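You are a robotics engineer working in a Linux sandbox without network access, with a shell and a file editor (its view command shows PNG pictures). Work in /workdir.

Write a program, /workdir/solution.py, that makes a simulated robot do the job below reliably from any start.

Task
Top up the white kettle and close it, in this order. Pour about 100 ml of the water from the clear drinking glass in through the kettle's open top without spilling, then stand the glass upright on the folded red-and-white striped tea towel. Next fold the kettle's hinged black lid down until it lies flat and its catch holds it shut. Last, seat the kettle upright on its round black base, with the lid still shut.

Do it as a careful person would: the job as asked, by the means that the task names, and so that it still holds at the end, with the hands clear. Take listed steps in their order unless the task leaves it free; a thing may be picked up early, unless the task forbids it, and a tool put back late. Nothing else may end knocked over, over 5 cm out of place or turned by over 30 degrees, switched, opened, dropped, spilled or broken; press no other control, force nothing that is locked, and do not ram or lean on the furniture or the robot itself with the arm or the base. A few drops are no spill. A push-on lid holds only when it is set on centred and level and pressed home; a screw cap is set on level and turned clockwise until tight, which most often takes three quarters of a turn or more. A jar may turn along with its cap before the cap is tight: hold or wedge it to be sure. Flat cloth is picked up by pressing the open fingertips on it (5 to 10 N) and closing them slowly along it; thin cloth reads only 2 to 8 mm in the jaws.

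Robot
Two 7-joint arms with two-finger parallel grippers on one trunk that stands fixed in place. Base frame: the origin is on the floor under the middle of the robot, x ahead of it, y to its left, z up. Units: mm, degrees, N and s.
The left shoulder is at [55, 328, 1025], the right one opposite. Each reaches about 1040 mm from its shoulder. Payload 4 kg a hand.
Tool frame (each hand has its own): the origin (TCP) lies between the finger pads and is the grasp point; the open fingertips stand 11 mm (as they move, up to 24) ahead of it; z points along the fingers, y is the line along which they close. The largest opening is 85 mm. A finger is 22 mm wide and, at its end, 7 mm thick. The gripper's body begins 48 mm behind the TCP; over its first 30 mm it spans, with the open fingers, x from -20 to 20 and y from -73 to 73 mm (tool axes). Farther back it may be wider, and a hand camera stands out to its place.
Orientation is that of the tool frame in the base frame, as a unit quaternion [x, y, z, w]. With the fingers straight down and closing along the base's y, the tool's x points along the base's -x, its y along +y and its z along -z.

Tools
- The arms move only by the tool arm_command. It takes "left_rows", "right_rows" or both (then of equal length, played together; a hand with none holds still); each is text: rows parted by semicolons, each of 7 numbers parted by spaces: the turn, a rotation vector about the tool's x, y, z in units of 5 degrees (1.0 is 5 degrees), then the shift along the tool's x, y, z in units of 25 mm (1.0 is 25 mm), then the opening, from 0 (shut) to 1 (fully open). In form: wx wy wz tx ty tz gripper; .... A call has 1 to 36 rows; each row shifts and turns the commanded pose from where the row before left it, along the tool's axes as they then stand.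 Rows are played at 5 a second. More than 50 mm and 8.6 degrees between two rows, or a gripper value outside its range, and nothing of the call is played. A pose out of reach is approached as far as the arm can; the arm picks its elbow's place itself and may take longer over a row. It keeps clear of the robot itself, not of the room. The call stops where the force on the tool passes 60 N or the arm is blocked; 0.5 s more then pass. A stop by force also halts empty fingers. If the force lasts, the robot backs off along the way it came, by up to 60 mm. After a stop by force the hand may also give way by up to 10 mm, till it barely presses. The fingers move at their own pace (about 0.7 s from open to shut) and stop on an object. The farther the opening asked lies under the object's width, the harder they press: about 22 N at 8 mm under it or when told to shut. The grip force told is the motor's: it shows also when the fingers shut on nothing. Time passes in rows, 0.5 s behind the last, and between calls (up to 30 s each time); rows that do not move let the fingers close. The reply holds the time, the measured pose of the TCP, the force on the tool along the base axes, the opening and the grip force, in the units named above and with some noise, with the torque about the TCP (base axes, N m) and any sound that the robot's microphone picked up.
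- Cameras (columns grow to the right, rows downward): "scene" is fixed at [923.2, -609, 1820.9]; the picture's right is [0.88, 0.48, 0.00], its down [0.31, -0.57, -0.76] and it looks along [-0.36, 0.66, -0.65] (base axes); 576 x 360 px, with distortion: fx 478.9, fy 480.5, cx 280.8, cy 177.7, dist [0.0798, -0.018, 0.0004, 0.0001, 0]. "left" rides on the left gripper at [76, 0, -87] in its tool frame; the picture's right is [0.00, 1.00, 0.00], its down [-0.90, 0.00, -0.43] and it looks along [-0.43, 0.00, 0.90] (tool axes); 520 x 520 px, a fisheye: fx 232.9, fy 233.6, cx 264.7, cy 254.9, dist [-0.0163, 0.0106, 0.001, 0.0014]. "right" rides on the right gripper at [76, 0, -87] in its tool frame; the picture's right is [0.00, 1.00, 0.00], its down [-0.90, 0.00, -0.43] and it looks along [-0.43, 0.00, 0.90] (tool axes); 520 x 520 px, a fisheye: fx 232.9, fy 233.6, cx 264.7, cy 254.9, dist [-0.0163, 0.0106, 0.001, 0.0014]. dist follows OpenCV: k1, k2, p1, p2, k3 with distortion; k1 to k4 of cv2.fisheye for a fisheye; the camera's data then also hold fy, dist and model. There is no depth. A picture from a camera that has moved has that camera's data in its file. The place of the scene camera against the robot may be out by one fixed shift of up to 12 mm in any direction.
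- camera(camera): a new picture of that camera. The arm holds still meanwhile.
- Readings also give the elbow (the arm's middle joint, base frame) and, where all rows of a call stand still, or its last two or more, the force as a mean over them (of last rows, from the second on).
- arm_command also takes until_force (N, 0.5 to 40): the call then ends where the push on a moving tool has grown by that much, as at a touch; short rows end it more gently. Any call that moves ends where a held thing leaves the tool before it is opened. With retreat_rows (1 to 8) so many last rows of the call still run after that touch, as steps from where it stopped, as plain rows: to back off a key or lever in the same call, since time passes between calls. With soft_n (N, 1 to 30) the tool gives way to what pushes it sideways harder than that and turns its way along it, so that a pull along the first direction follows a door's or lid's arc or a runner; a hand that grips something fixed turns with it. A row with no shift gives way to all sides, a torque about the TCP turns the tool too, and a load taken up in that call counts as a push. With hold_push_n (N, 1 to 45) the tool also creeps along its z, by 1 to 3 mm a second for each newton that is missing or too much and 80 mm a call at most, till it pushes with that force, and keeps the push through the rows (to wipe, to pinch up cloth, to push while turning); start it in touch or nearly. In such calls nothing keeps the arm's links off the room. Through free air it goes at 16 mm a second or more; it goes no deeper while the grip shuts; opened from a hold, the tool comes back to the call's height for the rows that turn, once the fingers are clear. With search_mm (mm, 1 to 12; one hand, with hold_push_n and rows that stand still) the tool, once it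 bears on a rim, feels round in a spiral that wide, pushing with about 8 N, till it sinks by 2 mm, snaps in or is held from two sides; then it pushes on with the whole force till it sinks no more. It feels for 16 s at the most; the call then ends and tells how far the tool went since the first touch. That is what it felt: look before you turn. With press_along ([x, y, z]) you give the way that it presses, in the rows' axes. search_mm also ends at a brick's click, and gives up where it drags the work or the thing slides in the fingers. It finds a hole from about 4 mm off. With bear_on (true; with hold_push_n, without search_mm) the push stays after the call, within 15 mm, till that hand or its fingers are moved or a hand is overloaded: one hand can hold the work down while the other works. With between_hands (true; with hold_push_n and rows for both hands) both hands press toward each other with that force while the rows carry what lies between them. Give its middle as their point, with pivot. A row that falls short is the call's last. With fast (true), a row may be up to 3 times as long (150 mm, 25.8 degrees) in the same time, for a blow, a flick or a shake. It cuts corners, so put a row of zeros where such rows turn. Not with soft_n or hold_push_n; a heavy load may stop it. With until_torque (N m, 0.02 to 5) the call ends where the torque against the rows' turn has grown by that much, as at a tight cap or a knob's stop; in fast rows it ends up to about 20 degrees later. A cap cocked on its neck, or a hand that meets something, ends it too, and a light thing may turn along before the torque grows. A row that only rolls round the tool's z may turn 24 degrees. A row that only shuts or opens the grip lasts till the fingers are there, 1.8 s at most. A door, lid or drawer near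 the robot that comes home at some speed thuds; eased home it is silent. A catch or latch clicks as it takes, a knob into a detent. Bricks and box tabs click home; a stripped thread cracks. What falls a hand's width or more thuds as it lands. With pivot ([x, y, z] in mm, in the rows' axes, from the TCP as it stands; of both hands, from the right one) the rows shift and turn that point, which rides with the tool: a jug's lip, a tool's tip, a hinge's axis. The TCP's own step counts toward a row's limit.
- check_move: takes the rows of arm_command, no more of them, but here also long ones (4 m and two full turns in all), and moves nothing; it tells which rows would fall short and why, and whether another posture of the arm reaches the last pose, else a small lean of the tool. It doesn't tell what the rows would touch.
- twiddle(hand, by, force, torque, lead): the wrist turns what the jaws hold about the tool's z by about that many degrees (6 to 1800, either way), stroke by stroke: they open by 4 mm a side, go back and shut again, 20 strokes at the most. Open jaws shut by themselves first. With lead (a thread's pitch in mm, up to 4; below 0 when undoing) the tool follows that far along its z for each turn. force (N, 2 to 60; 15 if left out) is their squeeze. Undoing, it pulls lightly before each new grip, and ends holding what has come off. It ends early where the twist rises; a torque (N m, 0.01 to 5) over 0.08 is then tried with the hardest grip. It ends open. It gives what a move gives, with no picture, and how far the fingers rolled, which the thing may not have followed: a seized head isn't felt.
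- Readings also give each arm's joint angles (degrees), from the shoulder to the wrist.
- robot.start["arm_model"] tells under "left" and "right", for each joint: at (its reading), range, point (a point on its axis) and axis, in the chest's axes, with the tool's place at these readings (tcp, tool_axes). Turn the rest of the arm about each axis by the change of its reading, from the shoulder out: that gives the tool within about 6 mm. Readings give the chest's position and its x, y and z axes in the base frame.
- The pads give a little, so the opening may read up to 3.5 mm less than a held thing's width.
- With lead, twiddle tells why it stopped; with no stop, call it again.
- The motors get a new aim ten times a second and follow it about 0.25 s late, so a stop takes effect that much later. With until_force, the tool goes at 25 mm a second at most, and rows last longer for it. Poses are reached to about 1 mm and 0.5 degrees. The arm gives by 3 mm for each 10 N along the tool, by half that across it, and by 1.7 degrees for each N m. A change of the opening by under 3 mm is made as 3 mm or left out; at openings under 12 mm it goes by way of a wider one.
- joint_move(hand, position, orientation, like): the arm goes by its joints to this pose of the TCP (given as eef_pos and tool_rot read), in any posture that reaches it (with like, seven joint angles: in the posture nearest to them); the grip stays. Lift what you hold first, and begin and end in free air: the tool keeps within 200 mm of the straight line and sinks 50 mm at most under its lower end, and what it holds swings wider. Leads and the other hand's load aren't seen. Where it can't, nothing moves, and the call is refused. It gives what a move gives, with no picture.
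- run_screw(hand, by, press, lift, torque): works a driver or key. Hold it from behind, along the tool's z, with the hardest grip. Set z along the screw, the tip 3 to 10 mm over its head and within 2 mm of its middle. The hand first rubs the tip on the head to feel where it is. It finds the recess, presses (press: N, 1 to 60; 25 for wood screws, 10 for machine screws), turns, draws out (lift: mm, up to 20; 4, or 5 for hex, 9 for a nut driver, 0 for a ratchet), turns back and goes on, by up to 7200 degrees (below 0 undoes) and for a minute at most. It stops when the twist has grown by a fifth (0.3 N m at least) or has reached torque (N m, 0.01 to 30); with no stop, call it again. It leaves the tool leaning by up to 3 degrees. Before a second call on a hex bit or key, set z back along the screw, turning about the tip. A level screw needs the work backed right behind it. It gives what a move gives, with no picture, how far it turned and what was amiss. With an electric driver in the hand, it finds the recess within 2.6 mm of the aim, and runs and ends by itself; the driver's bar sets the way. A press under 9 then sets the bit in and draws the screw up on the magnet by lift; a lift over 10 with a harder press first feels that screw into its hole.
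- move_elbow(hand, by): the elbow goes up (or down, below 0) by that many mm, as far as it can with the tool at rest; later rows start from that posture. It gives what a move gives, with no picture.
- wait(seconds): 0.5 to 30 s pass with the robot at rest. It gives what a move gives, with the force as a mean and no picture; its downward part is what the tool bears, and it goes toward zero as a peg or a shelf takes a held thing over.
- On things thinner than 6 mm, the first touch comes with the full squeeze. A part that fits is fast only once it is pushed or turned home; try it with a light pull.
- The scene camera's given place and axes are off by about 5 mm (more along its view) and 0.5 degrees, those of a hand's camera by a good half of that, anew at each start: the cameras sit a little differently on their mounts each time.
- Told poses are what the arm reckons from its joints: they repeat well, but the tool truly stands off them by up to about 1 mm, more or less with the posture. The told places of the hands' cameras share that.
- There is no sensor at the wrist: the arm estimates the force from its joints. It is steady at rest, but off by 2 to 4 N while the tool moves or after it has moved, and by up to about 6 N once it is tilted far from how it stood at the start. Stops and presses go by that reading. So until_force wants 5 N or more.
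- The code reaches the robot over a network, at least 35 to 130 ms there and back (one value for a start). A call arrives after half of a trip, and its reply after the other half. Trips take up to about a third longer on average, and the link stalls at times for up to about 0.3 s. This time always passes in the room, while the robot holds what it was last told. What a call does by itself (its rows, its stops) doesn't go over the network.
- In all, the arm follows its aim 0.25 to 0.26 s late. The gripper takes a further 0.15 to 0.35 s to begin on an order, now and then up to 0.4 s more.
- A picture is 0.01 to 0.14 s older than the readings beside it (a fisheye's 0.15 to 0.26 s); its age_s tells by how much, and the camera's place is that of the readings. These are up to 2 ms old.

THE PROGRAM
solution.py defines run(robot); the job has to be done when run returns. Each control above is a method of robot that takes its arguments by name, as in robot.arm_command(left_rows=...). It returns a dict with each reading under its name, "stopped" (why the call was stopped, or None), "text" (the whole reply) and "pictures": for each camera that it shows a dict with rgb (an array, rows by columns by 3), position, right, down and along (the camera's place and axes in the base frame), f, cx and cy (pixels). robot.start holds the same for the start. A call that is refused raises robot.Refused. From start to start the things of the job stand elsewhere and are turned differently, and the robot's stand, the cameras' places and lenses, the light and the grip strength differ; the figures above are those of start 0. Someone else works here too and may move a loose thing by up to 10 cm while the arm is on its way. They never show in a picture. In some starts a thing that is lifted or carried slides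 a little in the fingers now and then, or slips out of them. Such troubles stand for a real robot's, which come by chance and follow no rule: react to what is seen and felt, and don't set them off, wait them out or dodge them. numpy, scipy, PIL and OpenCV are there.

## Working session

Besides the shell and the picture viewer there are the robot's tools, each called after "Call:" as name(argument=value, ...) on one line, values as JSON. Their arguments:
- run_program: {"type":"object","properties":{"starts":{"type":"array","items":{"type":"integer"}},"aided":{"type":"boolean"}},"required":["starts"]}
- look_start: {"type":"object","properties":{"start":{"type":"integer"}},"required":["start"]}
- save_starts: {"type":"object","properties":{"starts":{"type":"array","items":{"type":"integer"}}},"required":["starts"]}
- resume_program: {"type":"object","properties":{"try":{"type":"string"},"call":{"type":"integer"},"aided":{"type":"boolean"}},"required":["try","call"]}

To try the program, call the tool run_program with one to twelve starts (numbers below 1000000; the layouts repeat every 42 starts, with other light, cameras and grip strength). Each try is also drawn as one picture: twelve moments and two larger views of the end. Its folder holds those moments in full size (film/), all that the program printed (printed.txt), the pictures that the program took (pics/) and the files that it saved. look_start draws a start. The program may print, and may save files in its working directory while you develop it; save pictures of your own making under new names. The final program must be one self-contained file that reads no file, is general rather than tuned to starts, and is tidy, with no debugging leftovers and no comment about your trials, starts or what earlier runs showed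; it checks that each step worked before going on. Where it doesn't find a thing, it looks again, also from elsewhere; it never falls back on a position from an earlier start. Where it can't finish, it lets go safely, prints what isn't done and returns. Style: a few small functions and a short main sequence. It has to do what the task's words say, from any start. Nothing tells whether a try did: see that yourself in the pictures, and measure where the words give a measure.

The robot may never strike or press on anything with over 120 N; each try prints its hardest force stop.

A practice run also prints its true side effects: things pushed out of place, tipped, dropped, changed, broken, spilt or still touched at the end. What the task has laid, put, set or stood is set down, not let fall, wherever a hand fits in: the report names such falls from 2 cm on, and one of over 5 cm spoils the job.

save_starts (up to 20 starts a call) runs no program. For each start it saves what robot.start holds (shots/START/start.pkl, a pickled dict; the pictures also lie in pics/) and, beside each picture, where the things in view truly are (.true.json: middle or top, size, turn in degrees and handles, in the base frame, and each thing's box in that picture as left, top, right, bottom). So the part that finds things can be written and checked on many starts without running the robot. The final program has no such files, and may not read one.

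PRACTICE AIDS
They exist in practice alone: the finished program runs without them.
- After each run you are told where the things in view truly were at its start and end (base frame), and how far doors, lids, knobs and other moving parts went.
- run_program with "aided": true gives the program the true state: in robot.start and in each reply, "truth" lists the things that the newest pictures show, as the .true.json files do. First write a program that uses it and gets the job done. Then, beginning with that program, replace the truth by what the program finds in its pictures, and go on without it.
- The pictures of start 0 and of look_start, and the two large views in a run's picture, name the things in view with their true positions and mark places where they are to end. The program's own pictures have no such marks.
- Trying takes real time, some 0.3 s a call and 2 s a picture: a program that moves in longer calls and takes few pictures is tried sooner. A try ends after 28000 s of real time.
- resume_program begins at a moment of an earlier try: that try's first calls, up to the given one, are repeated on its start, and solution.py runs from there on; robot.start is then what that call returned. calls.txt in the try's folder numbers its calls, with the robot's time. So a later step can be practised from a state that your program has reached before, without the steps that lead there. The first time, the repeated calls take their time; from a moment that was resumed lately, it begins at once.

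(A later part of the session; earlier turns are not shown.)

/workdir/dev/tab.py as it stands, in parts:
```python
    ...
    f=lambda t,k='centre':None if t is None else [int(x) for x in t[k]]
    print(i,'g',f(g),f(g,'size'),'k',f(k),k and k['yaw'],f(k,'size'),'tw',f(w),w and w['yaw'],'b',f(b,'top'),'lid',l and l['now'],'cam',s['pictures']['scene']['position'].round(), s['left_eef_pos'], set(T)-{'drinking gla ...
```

```bash
cd /workdir; cat > dev/util.py <<'E'
import pickle,json,numpy as np,cv2
def load(i): return pickle.load(open(f'/workdir/shots/{i}/start.pkl','rb'))
def truth(i):
    T={}
    for c in ['left','right','scene']:
        for t in json.load(open(f'/workdir/shots/{i}/pics/000_{c}.true.json'))['things']:
            T.setdefault(t['name'],{}).update(t)
    return T
def project(p,P):
    P=np.asarray(P,float)-p['position']
    x,y,z=P@np.array(p['right']),P@np.array(p['down']),P@np.array(p['along'])
    k=p['dist']
    if p['model']=='fisheye':
        r=np.hypot(x,y)+1e-9; t=np.arctan2(r,z); t2=t*t
        s=t*(1+t2*(k[0]+t2*(k[1]+t2*(k[2]+t2*k[3]))))/r
        u,v=x*s,y*s
    else:
        x,y=x/z,y/z; r2=x*x+y*y; s=1+r2*(k[0]+r2*(k[1]+r2*k[4]))
        u=x*s+2*k[2]*x*y+k[3]*(r2+2*x*x); v=y*s+k[2]*(r2+2*y*y)+2*k[3]*x*y
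    return np.stack([p['cx']+p['f']*u,p['cy']+p['fy']*v],-1)
def rect(p,xs,ys,z=910):
    X,Y=np.meshgrid(xs,ys,indexing='ij')
    uv=project(p,np.stack([X,Y,np.full_like(X,z,dtype=float)],-1)).astype(np.float32)
    return cv2.remap(p['rgb'],uv[...,0],uv[...,1],cv2.INTER_LINEAR)
def loadpic(f):
    f=f.replace('.png','').replace('.json','')
    p=json.load(open(f+'.json')); p['rgb']=cv2.imread(f+'.png')[:,:,::-1].copy()
    for k in('position','right','down','along','dist'): p[k]=np.array(p[k],float)
    return p
def save(f,rgb): cv2.imwrite(f,np.ascontiguousarray(rgb[:,:,::-1]))
def grid(ims,n):
    ims=list(ims)
    while len(ims)%n: ims.append(np.zeros_like(ims[0]))
    return np.vstack([np.hstack(ims[r:r+n]) for r in range(0,len(ims),n)])
E
cat > dev/r1.py <<'E'
from util import *
ims=[]
for i in (7,16,29,45,2,10):
    s=load(i);p=s['pictures']['scene']
    xs=np.arange(1250,50,-2.);ys=np.arange(1100,-100,-2.) if i==2 else np.arange(100,-1100,-2.) if i==10 else np.arange(700,-500,-2.)
    im=rect(p,xs,ys).copy()
    for k,x in enumerate(xs):
        if x%100==0: im[k,::4]=(0,255,255); cv2.putText(im,str(int(x)),(0,k),0,0.4,(255,255,0))
    for k,y in enumerate(ys):
        if y%100==0: im[::4,k]=(0,255,255); cv2.putText(im,str(int(y)),(k,12),0,0.4,(255,255,0))
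    ims.append(im)
save('r1.png',grid(ims,3))
E
cd dev; python3 r1.py
```

```text
(no output)
```

View /workdir/dev/r1.png

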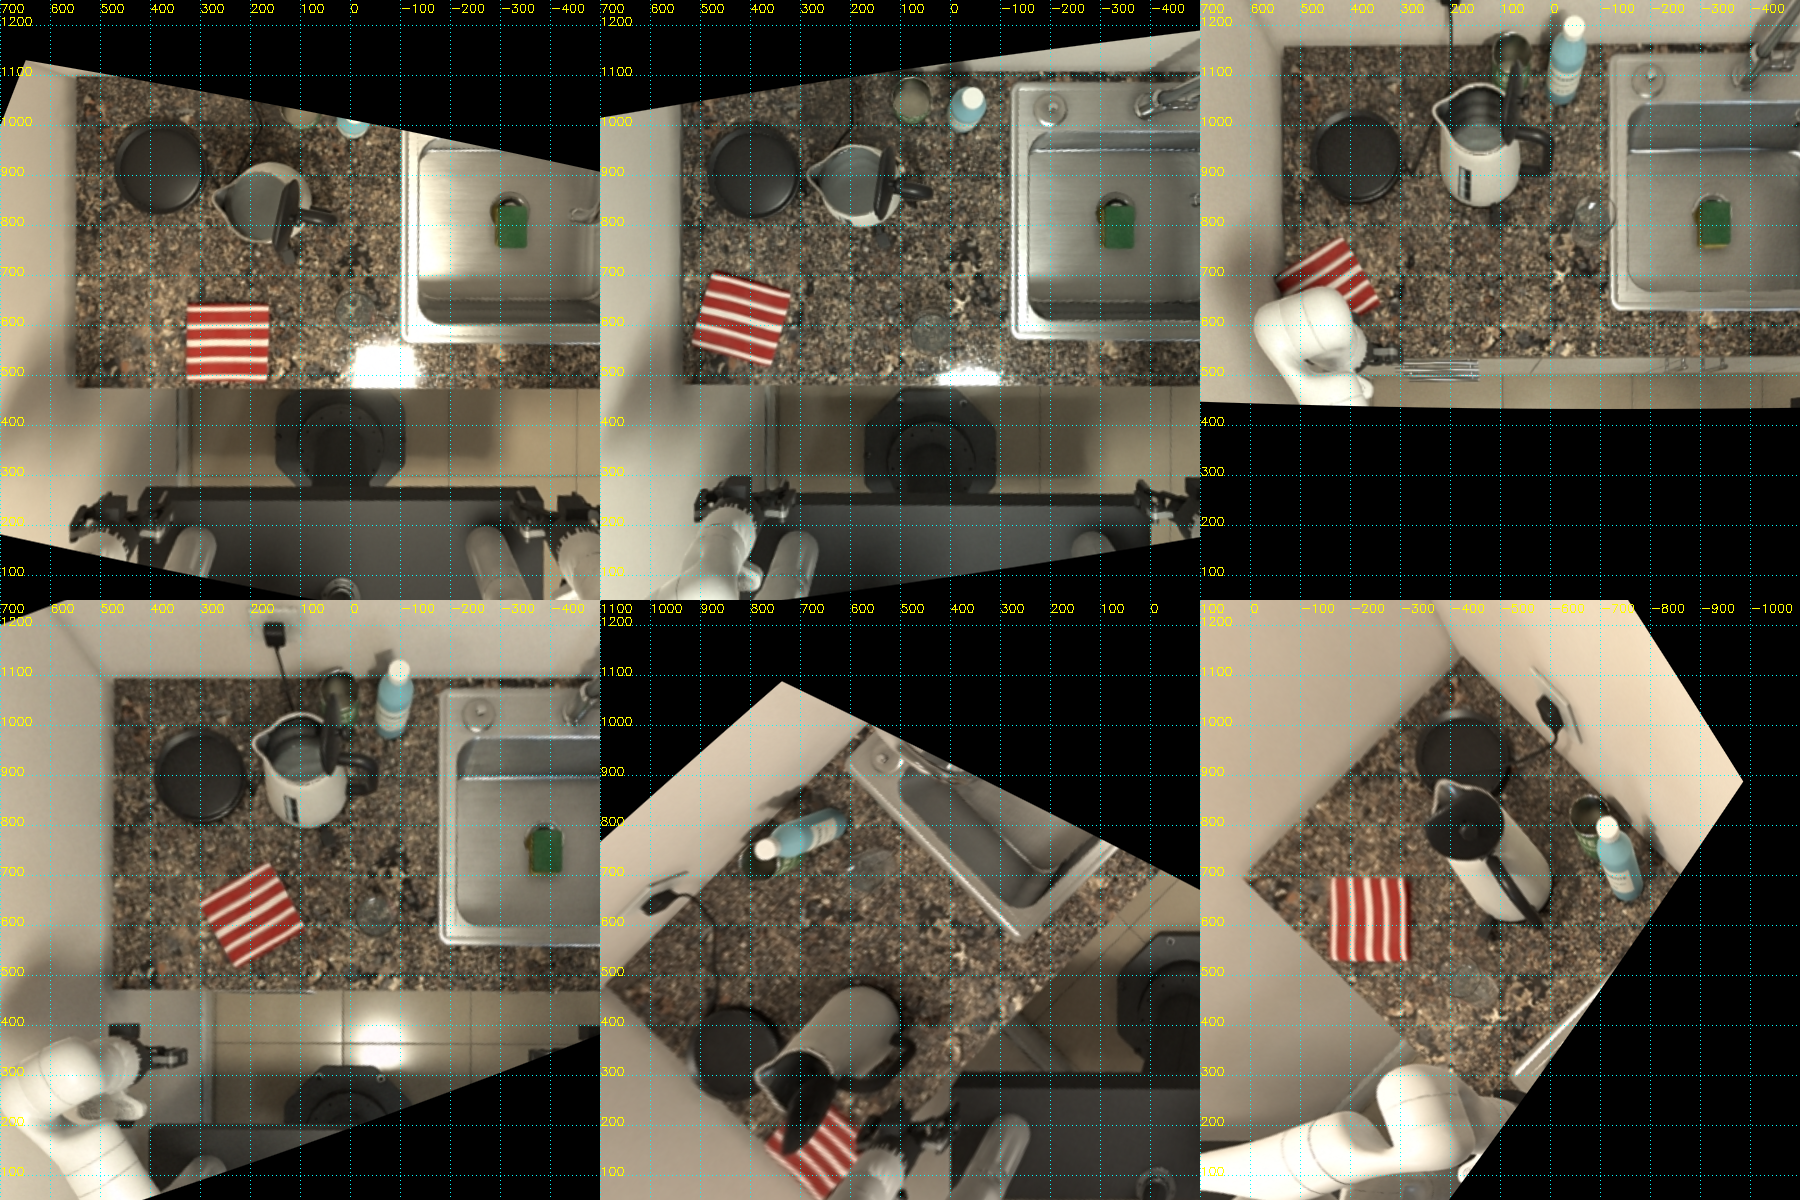

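```bash
cd /workdir; cat > dev/base.py <<'E'
import numpy as np, cv2, time, sys, os
from scipy.spatial.transform import Rotation as Rot
np.set_printoptions(precision=1,suppress=True,linewidth=150)
def orient(yaw,pitch,roll=0):
    y,p=np.radians([yaw,pitch])
    z=np.array([np.cos(y)*np.cos(p),np.sin(y)*np.cos(p),-np.sin(p)])
    x=np.array([np.cos(y)*np.sin(p),np.sin(y)*np.sin(p),np.cos(p)])
    return np.column_stack([x,np.cross(z,x),z])@Rot.from_rotvec([0,0,np.radians(roll)]).as_matrix()
class Arm:
    def __init__(s,robot,hand):
        s.r=robot;s.h=hand;s.last=robot.start;s.grip=1.0
    @property
    def p(s): return np.array(s.last[s.h+'_eef_pos'])
    @property
    def R(s): return Rot.from_quat(s.last[s.h+'_tool_rot']).as_matrix()
    @property
    def q(s): return np.array(s.last[s.h+'_joint angles'])
    def rows(s,poses,mm=40,deg=7):
        p,R=s.p,s.R;out=[]
        for P,Q in poses:
            P=np.array(P,float)
            w=Rot.from_matrix(R.T@Q).as_rotvec()
            n=max(1,int(np.ceil(max(np.linalg.norm(P-p)/mm,np.degrees(np.linalg.norm(w))/deg))))
            d=(P-p)/n
            for i in range(n):
                out.append(list(np.degrees(w)/n/5)+list(R.T@d/25)+[s.grip])
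                R=R@Rot.from_rotvec(w/n).as_matrix()
            p=P
        return out
    def play(s,rows,**k):
        for i in range(0,len(rows),36):
            t=';'.join(' '.join(f'{v:.4f}' for v in r) for r in rows[i:i+36])
            s.last=s.r.arm_command(**{s.h+'_rows':t},**k)
            if s.last['stopped']: print('STOP',s.last['stopped']);break
        return s.last
    def go(s,P,Q=None,mm=40,deg=7,tag='',**k):
        Q=s.R if Q is None else Q
        s.play(s.rows([(P,Q)],mm,deg),**k)
        s.say(tag,np.array(P)-s.p,np.degrees(Rot.from_matrix(s.R.T@Q).magnitude()))
    def say(s,tag='',*a):
        L=s.last;h=s.h
        print(tag,'t',L['time'],'p',s.p,'q',s.q,'el',L[h+'_elbow'],'F',L[h+'_ft_force'],'M',L[h+'_moment'],'w',L[h+'_gripper_width'],L[h+'_grasp_force'],*[np.round(x,1) for x in a],[l for l in L['text'].split('\n') if 'sound' in l.lower() or 'hear' in l.lower()])
    def setgrip(s,g,n=1):
        s.grip=g; s.play([[0]*6+[g]]*n); s.say('grip')
    def cam(s,c=None):
        return s.r.camera(camera=c or s.h)
E
cat > dev/e1.py <<'E'
def run(robot):
    print(os.getcwd(), sys.version, os.path.exists('/workdir/dev/base.py'), os.cpu_count())
    print([x for x in dir(robot) if not x.startswith('_')])
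    print(robot.start.get('truth'))
    A=Arm(robot,'left')
    t=time.time()
    A.go([450,250,1250],A.R)
    print(A.last['text'], A.last.keys(), A.last['pictures'].keys(), time.time()-t)
    R=A.R
    for k in (60,120,180):
        A.go([450,250,1250],R@Rot.from_rotvec([0,0,np.radians(k)]).as_matrix(),deg=8)
    print(time.time()-t)
    A.go([560,130,1230],orient(-10,60)); r=A.cam(); print(r['text'],r.keys())
    A.go([720,130,1230],orient(-10,45)); A.cam()
    A.go([650,130,1100],orient(-10,15)); A.cam(); A.cam('scene')
    A.go([550,50,1100],orient(-50,45)); A.cam()
    A.go([550,-10,1000],orient(-50,25)); A.cam()
    A.go([550,-10,970],orient(-50,15)); A.cam(); A.cam('scene')
    print(time.time()-t)
E
cat dev/base.py dev/e1.py > solution.py
```

```text
(no output)
```

Call:
run_program(starts=[0], aided=true)

```text
start 0: the program ran to its end; ended at 24 s after 18 calls; force stops 0; side effects: none; picture: runs/004_start0/film.png
truly, at the start (base frame, mm): drinking glass middle [615.0, -91.0, 956.0], turned 109.0 degrees; kettle middle [823.0, 133.0, 1008.0], turned -12.0 degrees; folded tea towel middle [562.0, 224.0, 918.0], turned 54.0 degrees; kettle lid middle [844.0, 129.0, 1166.0], turned to 81.8 degrees (shut 0.0, open 82.0); kettle base top [959.0, 317.0, 927.0], turned -64.0 degrees
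truly, at the end (base frame, mm): drinking glass middle [615.0, -91.0, 956.0], turned 109.0 degrees; kettle middle [823.0, 133.0, 1008.0], turned -12.0 degrees; folded tea towel middle [562.0, 224.0, 918.0], turned 54.0 degrees; kettle lid middle [844.0, 129.0, 1166.0], turned to 81.8 degrees (shut 0.0, open 82.0); kettle base top [959.0, 317.0, 927.0], turned -64.0 degrees; kettle switch middle [827.0, 33.0, 932.0], turned to 0.0 degrees (shut 0.0, open 14.0); top kitchen unit drawer middle [725.0, 199.0, 787.0], slid to 0.0 (shut 0.0, open 475.0); second kitchen unit drawer middle [725.0, 199.0, 642.0], slid to 0.0 (shut 0.0, open 475.0)
truly, parts that move: kettle lid turns from 0 (shut) to 82 (open) degrees: 81.8 at the start, 81.8 to 81.8 on the way, 81.8 at the end; kettle switch turns from 0 (shut) to 14 (open) degrees: 0 at the start, 0 to 0 on the way, 0 at the end; top kitchen unit drawer slides from 0 (shut) to 475 (open) mm: 0 at the start, 0 to 0 on the way, 0 at the end; second kitchen unit drawer slides from 0 (shut) to 475 (open) mm: 0 at the start, 0 to 0 on the way, 0 at the end
104.3, -27.6, 70.1, 92.9, 26.1, 96.5, 146.7]
right_elbow: [116.1, -512.0, 1400.1]
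left joints allow a turn about the tool's z of: [360.0, 0.0]
chest position: [0.1, -0.1, 1024.8]
chest axes: [[1.0, 0.0, 0.0], [0.0, 1.0, 0.0], [0.0, 0.0, 1.0]] dict_keys(['stopped', 'text', 'time', 'left_eef_pos', 'left_tool_rot', 'left_ft_force', 'left_moment', 'left_gripper_width', 'left_grasp_force', 'left_joint angles', 'left_elbow', 'right_eef_pos', 'right_tool_rot', 'right_ft_force', 'right_moment', 'right_gripper_width', 'right_grasp_force', 'right_joint angles', 'right_elbow', "left joints allow a turn about the tool's z of", 'chest position', 'chest axes', 'truth', 'pictures']) dict_keys([]) 0.8979141712188721
 t 4.3 p [ 450.6  250.1 1249. ] q [-146.8  -18.6 -135.4   49.8  -14.6  115.9 -116.4] el [167.1, 241.1, 1422.0] F [-1.1, -0.2, 1.3] M [0.08, -0.13, 0.03] w 85.2 0.0 [-0.6 -0.1  1. ] 0.4 []
 t 6.6 p [ 449.6  250.4 1250.3] q [-150.5  -17.8 -142.7   49.4  -11.7  116.   -58.9] el [167.0, 250.0, 1424.0] F [-1.1, -2.8, 0.4] M [0.23, -0.1, -0.05] w 85.2 0.1 [ 0.4 -0.4 -0.3] 0.2 []
 t 8.8 p [ 449.8  249.4 1250.6] q [-150.3  -17.4 -143.2   49.8  -11.2  115.3    1. ] el [163.8, 250.9, 1425.2] F [0.4, -1.0, -0.4] M [0.47, 0.07, -0.06] w 85.2 0.1 [ 0.2  0.6 -0.6] 0.5 []
3.6833696365356445
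 t 10.4 p [ 560.4  130.8 1228.7] q [-132.3  -13.5 -145.2   66.5   -4.8   73.    -5.7] el [115.9, 243.0, 1433.1] F [-0.1, 1.4, -0.2] M [0.12, 0.27, -0.12] w 85.2 0.0 [-0.4 -0.8  1.3] 0.7 []
taken dict_keys(['stopped', 'text', 'taken', 'truth', 'pictures'])
 t 12.7 p [ 719.2  129.6 1231.7] q [-144.4  -24.6 -146.7   60.6  -16.8   53.2    4.4] el [195.1, 212.0, 1406.1] F [0.1, -1.9, 0.3] M [0.6, 0.37, 0.19] w 85.2 0.1 [ 0.8  0.4 -1.7] 0.4 []
 t 15.2 p [ 650.8  129.6 1100. ] q [-131.9  -21.2 -147.6  121.9   -8.   -34.3   -6.4] el [150.8, 203.1, 1415.9] F [1.9, 1.0, -0.6] M [0.61, 0.3, 0.15] w 85.2 0.2 [-0.8  0.4  0. ] 0.5 []
 t 19.2 p [ 550.3   49.7 1099.6] q [-147.7  -11.5 -158.3  101.1  131.   -40.6 -111.7] el [123.1, 268.9, 1437.2] F [-0.9, 0.0, -0.3] M [0.26, 0.04, 0.43] w 85.2 0.1 [-0.3  0.3  0.4] 0.4 []
 t 21.7 p [ 550.1   -9.9 1000. ] q [-141.5  -27.5 -152.8  124.8   51.8  -51.1  -35. ] el [203.0, 194.1, 1396.9] F [0.6, -0.2, -0.9] M [0.22, 0.11, 0.09] w 85.2 0.1 [-0.1 -0.1  0. ] 0.1 []
 t 23.6 p [550.1 -10.3 970.1] q [-145.8  -39.3 -155.5  130.6   39.   -74.   -20.3] el [272.1, 164.1, 1349.0] F [1.3, 0.0, -0.5] M [0.38, 0.29, 0.32] w 85.2 0.1 [-0.1  0.3 -0.1] 0.3 []
13.512408018112183
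```

```bash
cd /workdir; ls runs/004_start0 runs/004_start0/pics; head -c 900 runs/004_start0/printed.txt; cat runs/004_start0/calls.txt | cut -c1-150 | head -5; cat > dev/show.py <<'E'
import sys,glob,cv2,numpy as np
from util import grid
d=sys.argv[1]; pat=sys.argv[2]; n=int(sys.argv[3]) if len(sys.argv)>3 else 3; sc=float(sys.argv[4]) if len(sys.argv)>4 else 1
fs=sorted(glob.glob(f'/workdir/runs/{d}*/pics/{pat}.png'))
if len(sys.argv)>5: fs=eval('fs['+sys.argv[5]+']')
ims=[]
for f in fs:
    im=cv2.resize(cv2.imread(f),None,fx=sc,fy=sc,interpolation=cv2.INTER_CUBIC if sc>1 else cv2.INTER_AREA); cv2.putText(im,f.split('/')[-1][:-4],(2,14),0,0.5,(0,255,255),1); ims.append(im)
cv2.imwrite('/workdir/dev/v.png',grid(ims,n))
E
cd dev; python3 show.py 004 '*left' 3 1 1:
```

```text
runs/004_start0:
calls.txt
film
film.png
pics
printed.txt
solution.py

runs/004_start0/pics:
000_left.json
000_left.png
000_right.json
000_right.png
000_scene.json
000_scene.png
007_left.json
007_left.png
010_left.json
010_left.png
012_left.json
012_left.png
013_scene.json
013_scene.png
015_left.json
015_left.png
018_left.json
018_left.png
020_left.json
020_left.png
021_scene.json
021_scene.png
/workdir/runs/004_start0 3.13.15 (main, Aug  5 2026, 12:25:43) [GCC 15.3.0] True 2
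['Refused', 'start']
[{'name': 'drinking glass', 'centre': [615.0, -91.0, 956.0], 'size': [79.0, 79.0, 92.0], 'yaw': 109.0, 'tilt': 0, 'foot_top_z': [910.0, 1002.0]}, {'name': 'kettle', 'centre': [823.0, 133.0, 1008.0], 'size': [219.0, 156.0, 196.0], 'yaw': -12.0, 'tilt': 0, 'foot_top_z': [910.0, 1106.0], 'handles': [[914.0, 114.0, 1023.0]]}, {'name': 'folded tea towel', 'centre': [562.0, 224.0, 918.0], 'size': [158.0, 164.0, 17.0], 'yaw': 54.0, 'tilt': 0, 'foot_top_z': [909.0, 927.0]}, {'name': 'kettle lid', 'centre': [844.0, 129.0, 1166.0], 'handles': [[865.0, 124.0, 1186.0]], 'moves': 'turns', 'axis': [0.2, 0.98, 0.0], 'pivot': [852.0, 127.0, 1109.0], 'now': 81.8, 'shut_open': [0.0, 82.0]}, {'name': 'kettle base', 'top': [959.0, 317.0, 927.0], 'size': [20.0, 20.0], 'yaw': -64.0}]
 t 2.1 p [ 450.   249.71 2.1 s arm_command
2 4.3 s arm_command
3 6.6 s arm_command
4 8.8 s arm_command
5 10.4 s arm_command
```

View /workdir/dev/v.png

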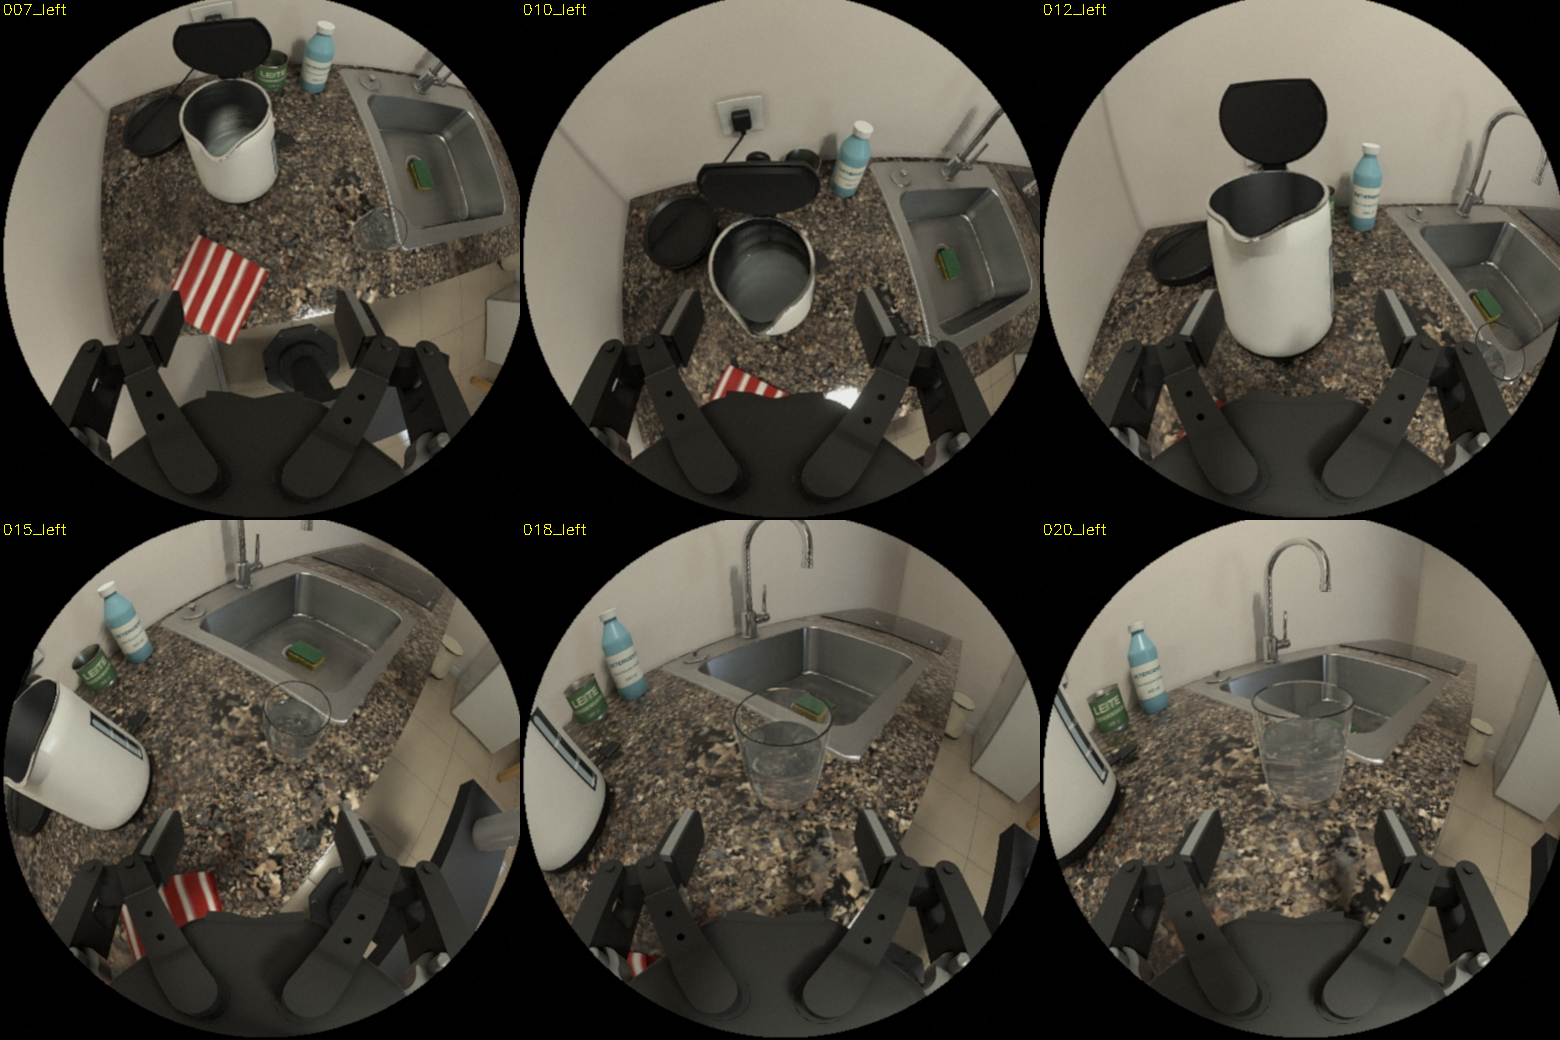

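```bash
cd /workdir/dev; cat > z1.py <<'E'
from util import *
d='../runs/004_start0/pics/'
ims=[]
for f,c,h in (('007_left',[615,-91,956],45),('015_left',[615,-91,956],60),('018_left',[615,-91,966],80),('020_left',[615,-91,966],80),('013_scene',[560,130,1130],110),('021_scene',[520,30,1000],110)):
    p=loadpic(d+f);u,v=project(p,c).astype(int)
    im=cv2.getRectSubPix(p['rgb'],(2*h,2*h),(float(u),float(v)))
    ims.append(cv2.resize(im,(520,520),interpolation=cv2.INTER_CUBIC))
save('v.png',grid(ims,3))
E
python3 z1.py
```

```text
(no output)
```

View /workdir/dev/v.png

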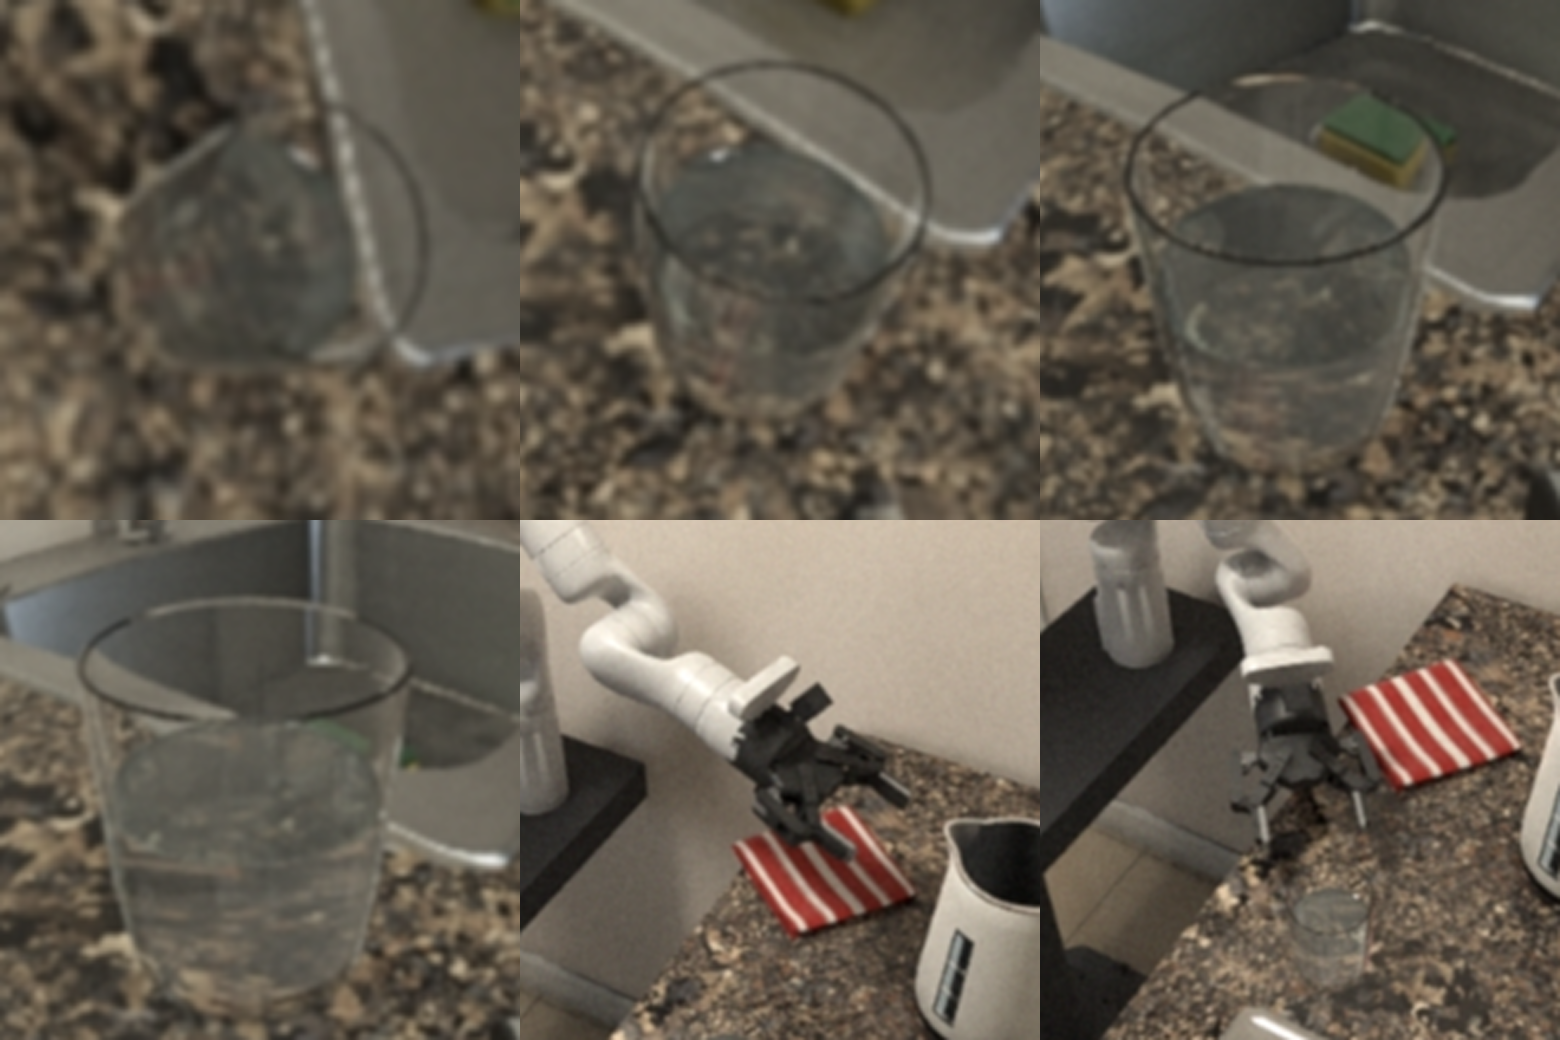

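```bash
cd /workdir; cat > dev/e2.py <<'E'
def run(robot):
    A=Arm(robot,'left')
    T={t['name']:t for t in robot.start['truth']}
    R=A.R
    for k in (60,120,180):
        A.go([450,250,1250],R@Rot.from_rotvec([0,0,np.radians(k)]).as_matrix(),deg=8)
    A.go([560,130,1230],orient(-10,60)); A.cam()
    A.go([800,100,1290],orient(-10,45)); A.cam()
    A.go([700,60,1150],orient(-10,15)); A.cam()
    A.go([700,40,1030],orient(-10,0)); A.cam()
    A.go([700,-40,1050],orient(-10,0)); A.cam()
    A.go([700,200,1080],orient(0,10)); A.cam()
    A.go([780,280,1030],orient(0,15)); A.cam()
    A.go([820,300,1130],orient(0,45)); A.cam()
    A.go([650,250,1130],orient(0,30))
    B=Arm(robot,'right')
    R=B.R
    for k in (60,120,180):
        B.go([450,-250,1250],R@Rot.from_rotvec([0,0,np.radians(k)]).as_matrix(),deg=8)
    B.go([700,-200,1150],orient(40,30));B.cam()
    B.go([780,-160,1050],orient(50,10));B.cam()
    B.go([800,-120,1130],orient(50,25));B.cam()
    B.go([600,-200,1250],orient(40,30));B.cam('scene')
E
cat dev/base.py dev/e2.py > solution.py
```

```text
(no output)
```

Call:
run_program(starts=[3], aided=true)

```text
start 3: the program ran to its end; ended at 46 s after 31 calls; force stops 0; side effects: none; picture: runs/005_start3/film.png
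truly, at the start (base frame, mm): drinking glass middle [616.0, -38.0, 956.0], turned 75.0 degrees; kettle middle [870.0, 63.0, 1008.0], turned -98.0 degrees; folded tea towel middle [626.0, 202.0, 918.0], turned 30.0 degrees; kettle lid middle [868.0, 41.0, 1166.0], turned to 81.8 degrees (shut 0.0, open 82.0); kettle base top [897.0, 303.0, 927.0], turned 85.0 degrees
truly, at the end (base frame, mm): drinking glass middle [615.0, -80.0, 956.0], turned 76.0 degrees; kettle middle [870.0, 63.0, 1008.0], turned -98.0 degrees; folded tea towel middle [626.0, 202.0, 918.0], turned 30.0 degrees; kettle lid middle [868.0, 41.0, 1166.0], turned to 81.8 degrees (shut 0.0, open 82.0); kettle base top [897.0, 303.0, 927.0], turned 85.0 degrees; kettle switch middle [771.0, 52.0, 932.0], turned to 0.0 degrees (shut 0.0, open 14.0); kettle base middle [897.0, 303.0, 921.0], turned 175.0 degrees; top kitchen unit drawer middle [725.0, 199.0, 787.0], slid to 0.0 (shut 0.0, open 475.0); kettle base cord middle [960.0, 153.0, 975.0]; tap spout middle [950.0, -433.0, 1182.0], turned to 0.0 degrees (shut 0.0, open 60.0); kettle base plug middle [1088.0, 140.0, 1080.0], turned -90.0 degrees
truly, parts that move: kettle lid turns from 0 (shut) to 82 (open) degrees: 81.8 at the start, 81.8 to 81.8 on the way, 81.8 at the end; kettle switch turns from 0 (shut) to 14 (open) degrees: 0 at the start, 0 to 0 on the way, 0 at the end; top kitchen unit drawer slides from 0 (shut) to 475 (open) mm: 0 at the start, 0 to 0 on the way, 0 at the end; second kitchen unit drawer slides from 0 (shut) to 475 (open) mm: 0 at the start, 0 to 0 on the way, 0 at the end; tap spout turns from 0 (shut) to 60 (open) degrees: 0 at the start, 0 to 0 on the way, 0 at the end; tap lever turns from 0 (shut) to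 40 (open) degrees: -0 at the start, -0 to -0 on the way, -0 at the end
8] el [143.0, 155.0, 1398.9] F [3.5, 1.0, 1.6] M [-0.12, 0.4, -0.19] w 85.3 0.0 [ 0.5  0.6 -0.3] 0.2 []
 t 16.5 p [ 700.4   40.5 1030.8] q [-120.7  -51.8 -139.2  113.   -21.8  -57.5  -20.8] el [216.0, 34.9, 1282.1] F [1.5, -1.2, 0.8] M [-0.02, 0.17, 0.22] w 85.3 0.0 [-0.4 -0.5 -0.8] 0.1 []
 t 17.9 p [ 700.1  -40.4 1049.3] q [-113.1  -52.8 -138.   102.7  -33.7  -46.4  -11. ] el [177.9, 13.0, 1275.8] F [1.8, 0.8, 0.7] M [-0.13, 0.18, -0.02] w 85.3 0.1 [-0.1  0.4  0.7] 0.1 []
 t 20.9 p [ 700.5  199.9 1080.4] q [-130.2  -33.7 -135.   119.6   -8.   -42.1  -18.6] el [201.1, 137.9, 1372.2] F [2.5, -0.7, 0.2] M [-0.09, 0.07, 0.11] w 85.3 0.1 [-0.5  0.1 -0.4] 0.2 []
 t 22.5 p [ 779.6  278.8 1028.6] q [-152.4  -40.  -144.2  109.    10.8  -40.5  -29.7] el [294.0, 188.1, 1345.1] F [2.0, -2.2, 0.9] M [-0.07, 0.2, 0.45] w 85.3 0.0 [0.4 1.2 1.4] 0.5 []
 t 27.6 p [ 820.8  300.6 1130.5] q [-148.9  -62.   -74.2   59.8   83.5  -79.  -146.7] el [375.0, 127.9, 1217.2] F [2.2, -0.6, 1.6] M [-0.09, 0.39, 0.12] w 85.3 0.0 [-0.8 -0.6 -0.5] 0.7 []
 t 30.1 p [ 650.   250.6 1129.5] q [-117.   -63.2  -60.5  110.5   75.   -72.6 -119.1] el [224.0, -10.9, 1209.0] F [3.2, 1.0, -0.2] M [-0.15, 0.24, 0.09] w 85.3 0.0 [ 0.  -0.6  0.5] 0.2 []
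 t 32.4 p [ 450.  -249.3 1250. ] q [153.3 -22.9 112.   52.   23.6 116.9  91.4] el [207.8, -388.0, 1414.9] F [-0.3, 0.1, 0.1] M [0.01, -0.09, -0.08] w 85.3 0.1 [ 0.  -0.7  0. ] 0.2 []
 t 34.6 p [ 449.8 -250.3 1250. ] q [158.3 -19.1 126.9  52.1  16.9 115.   37.4] el [189.0, -364.9, 1424.1] F [0.3, -0.4, 0.7] M [0.04, -0.03, 0.13] w 85.3 0.1 [0.2 0.3 0. ] 0.2 []
 t 37.0 p [ 450.2 -250.5 1249.9] q [163.  -17.8 136.7  51.6  13.4 114.7 -19.1] el [184.1, -351.1, 1427.1] F [0.8, 1.2, 0.0] M [-0.21, 0.03, 0.06] w 85.3 0.0 [-0.2  0.5  0.1] 0.4 []
 t 40.0 p [ 700.2 -200.4 1151.3] q [130.3 -32.2 113.9  92.9 -15.4  22.8  53. ] el [213.0, -487.8, 1384.0] F [-0.7, -0.4, -3.3] M [0.39, -0.46, 0.24] w 85.3 0.0 [-0.2  0.4 -1.3] 0.1 []
 t 41.6 p [ 780.6 -158.6 1051.1] q [135.3 -75.   98.3  89.4  -1.4   7.8  77.4] el [357.0, -605.9, 1140.1] F [-0.1, 1.4, -3.9] M [0.39, -0.53, -0.06] w 85.3 0.1 [-0.6 -1.4 -1.1] 0.4 []
 t 43.4 p [ 800.  -121.1 1129.8] q [150.  -49.3 120.3  71.   -9.8  28.4  58.5] el [341.0, -474.8, 1303.9] F [-0.2, -0.4, -3.3] M [0.36, -0.33, 0.18] w 85.3 0.0 [0.  1.1 0.2] 0.1 []
 t 45.8 p [ 599.2 -199.3 1249.4] q [ 98.4 -16.5  88.3  95.9 -27.1  36.3  52.5] el [88.0, -441.1, 1430.0] F [2.0, -0.2, -2.9] M [0.31, -0.21, 0.37] w 85.3 0.1 [ 0.8 -0.7  0.6] 0.2 []
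```

```bash
cd /workdir/dev; python3 show.py 005 '*[tt]' 4 0.8 '2:'; cat > z2.py <<'E'
from util import *
import glob
d='../runs/005_start3/pics/'
fs=sorted(glob.glob(d+'*left.png'))[1:]
yaw=np.radians(-98); h=np.array([np.cos(yaw),np.sin(yaw),0])
c=np.array([870,63,910.])
ims=[]
for f in (fs[2],fs[3],fs[4]):
    p=loadpic(f)
    a=np.arange(-130,130,0.4); z=np.arange(325,-15,-0.4)
    A,Z=np.meshgrid(a,z)
    P=c+A[...,None]*h+Z[...,None]*np.array([0,0,1.])
    uv=project(p,P).astype(np.float32)
    im=cv2.remap(p['rgb'],uv[...,0],uv[...,1],cv2.INTER_CUBIC)
    im=(255*(im/255.)**0.6).astype(np.uint8)
    for v in range(-120,130,20):
        k=int(round((v+130)/0.4)); im[::6,k]=(0,255,255); cv2.putText(im,str(v),(k-12,12),0,0.4,(255,0,0))
    for v in range(0,325,20):
        k=int(round((325-v)/0.4)); im[k,::6]=(0,255,255); cv2.putText(im,str(v),(0,k),0,0.4,(255,0,0))
    ims.append(im); print(p['position'])
save('v2.png',grid(ims,3))
E
python3 z2.py
```

```text
[ 637.7   71.7 1247.7]
[ 615.7   56.2 1107.5]
[ 615.4  -24.6 1126.2]
```

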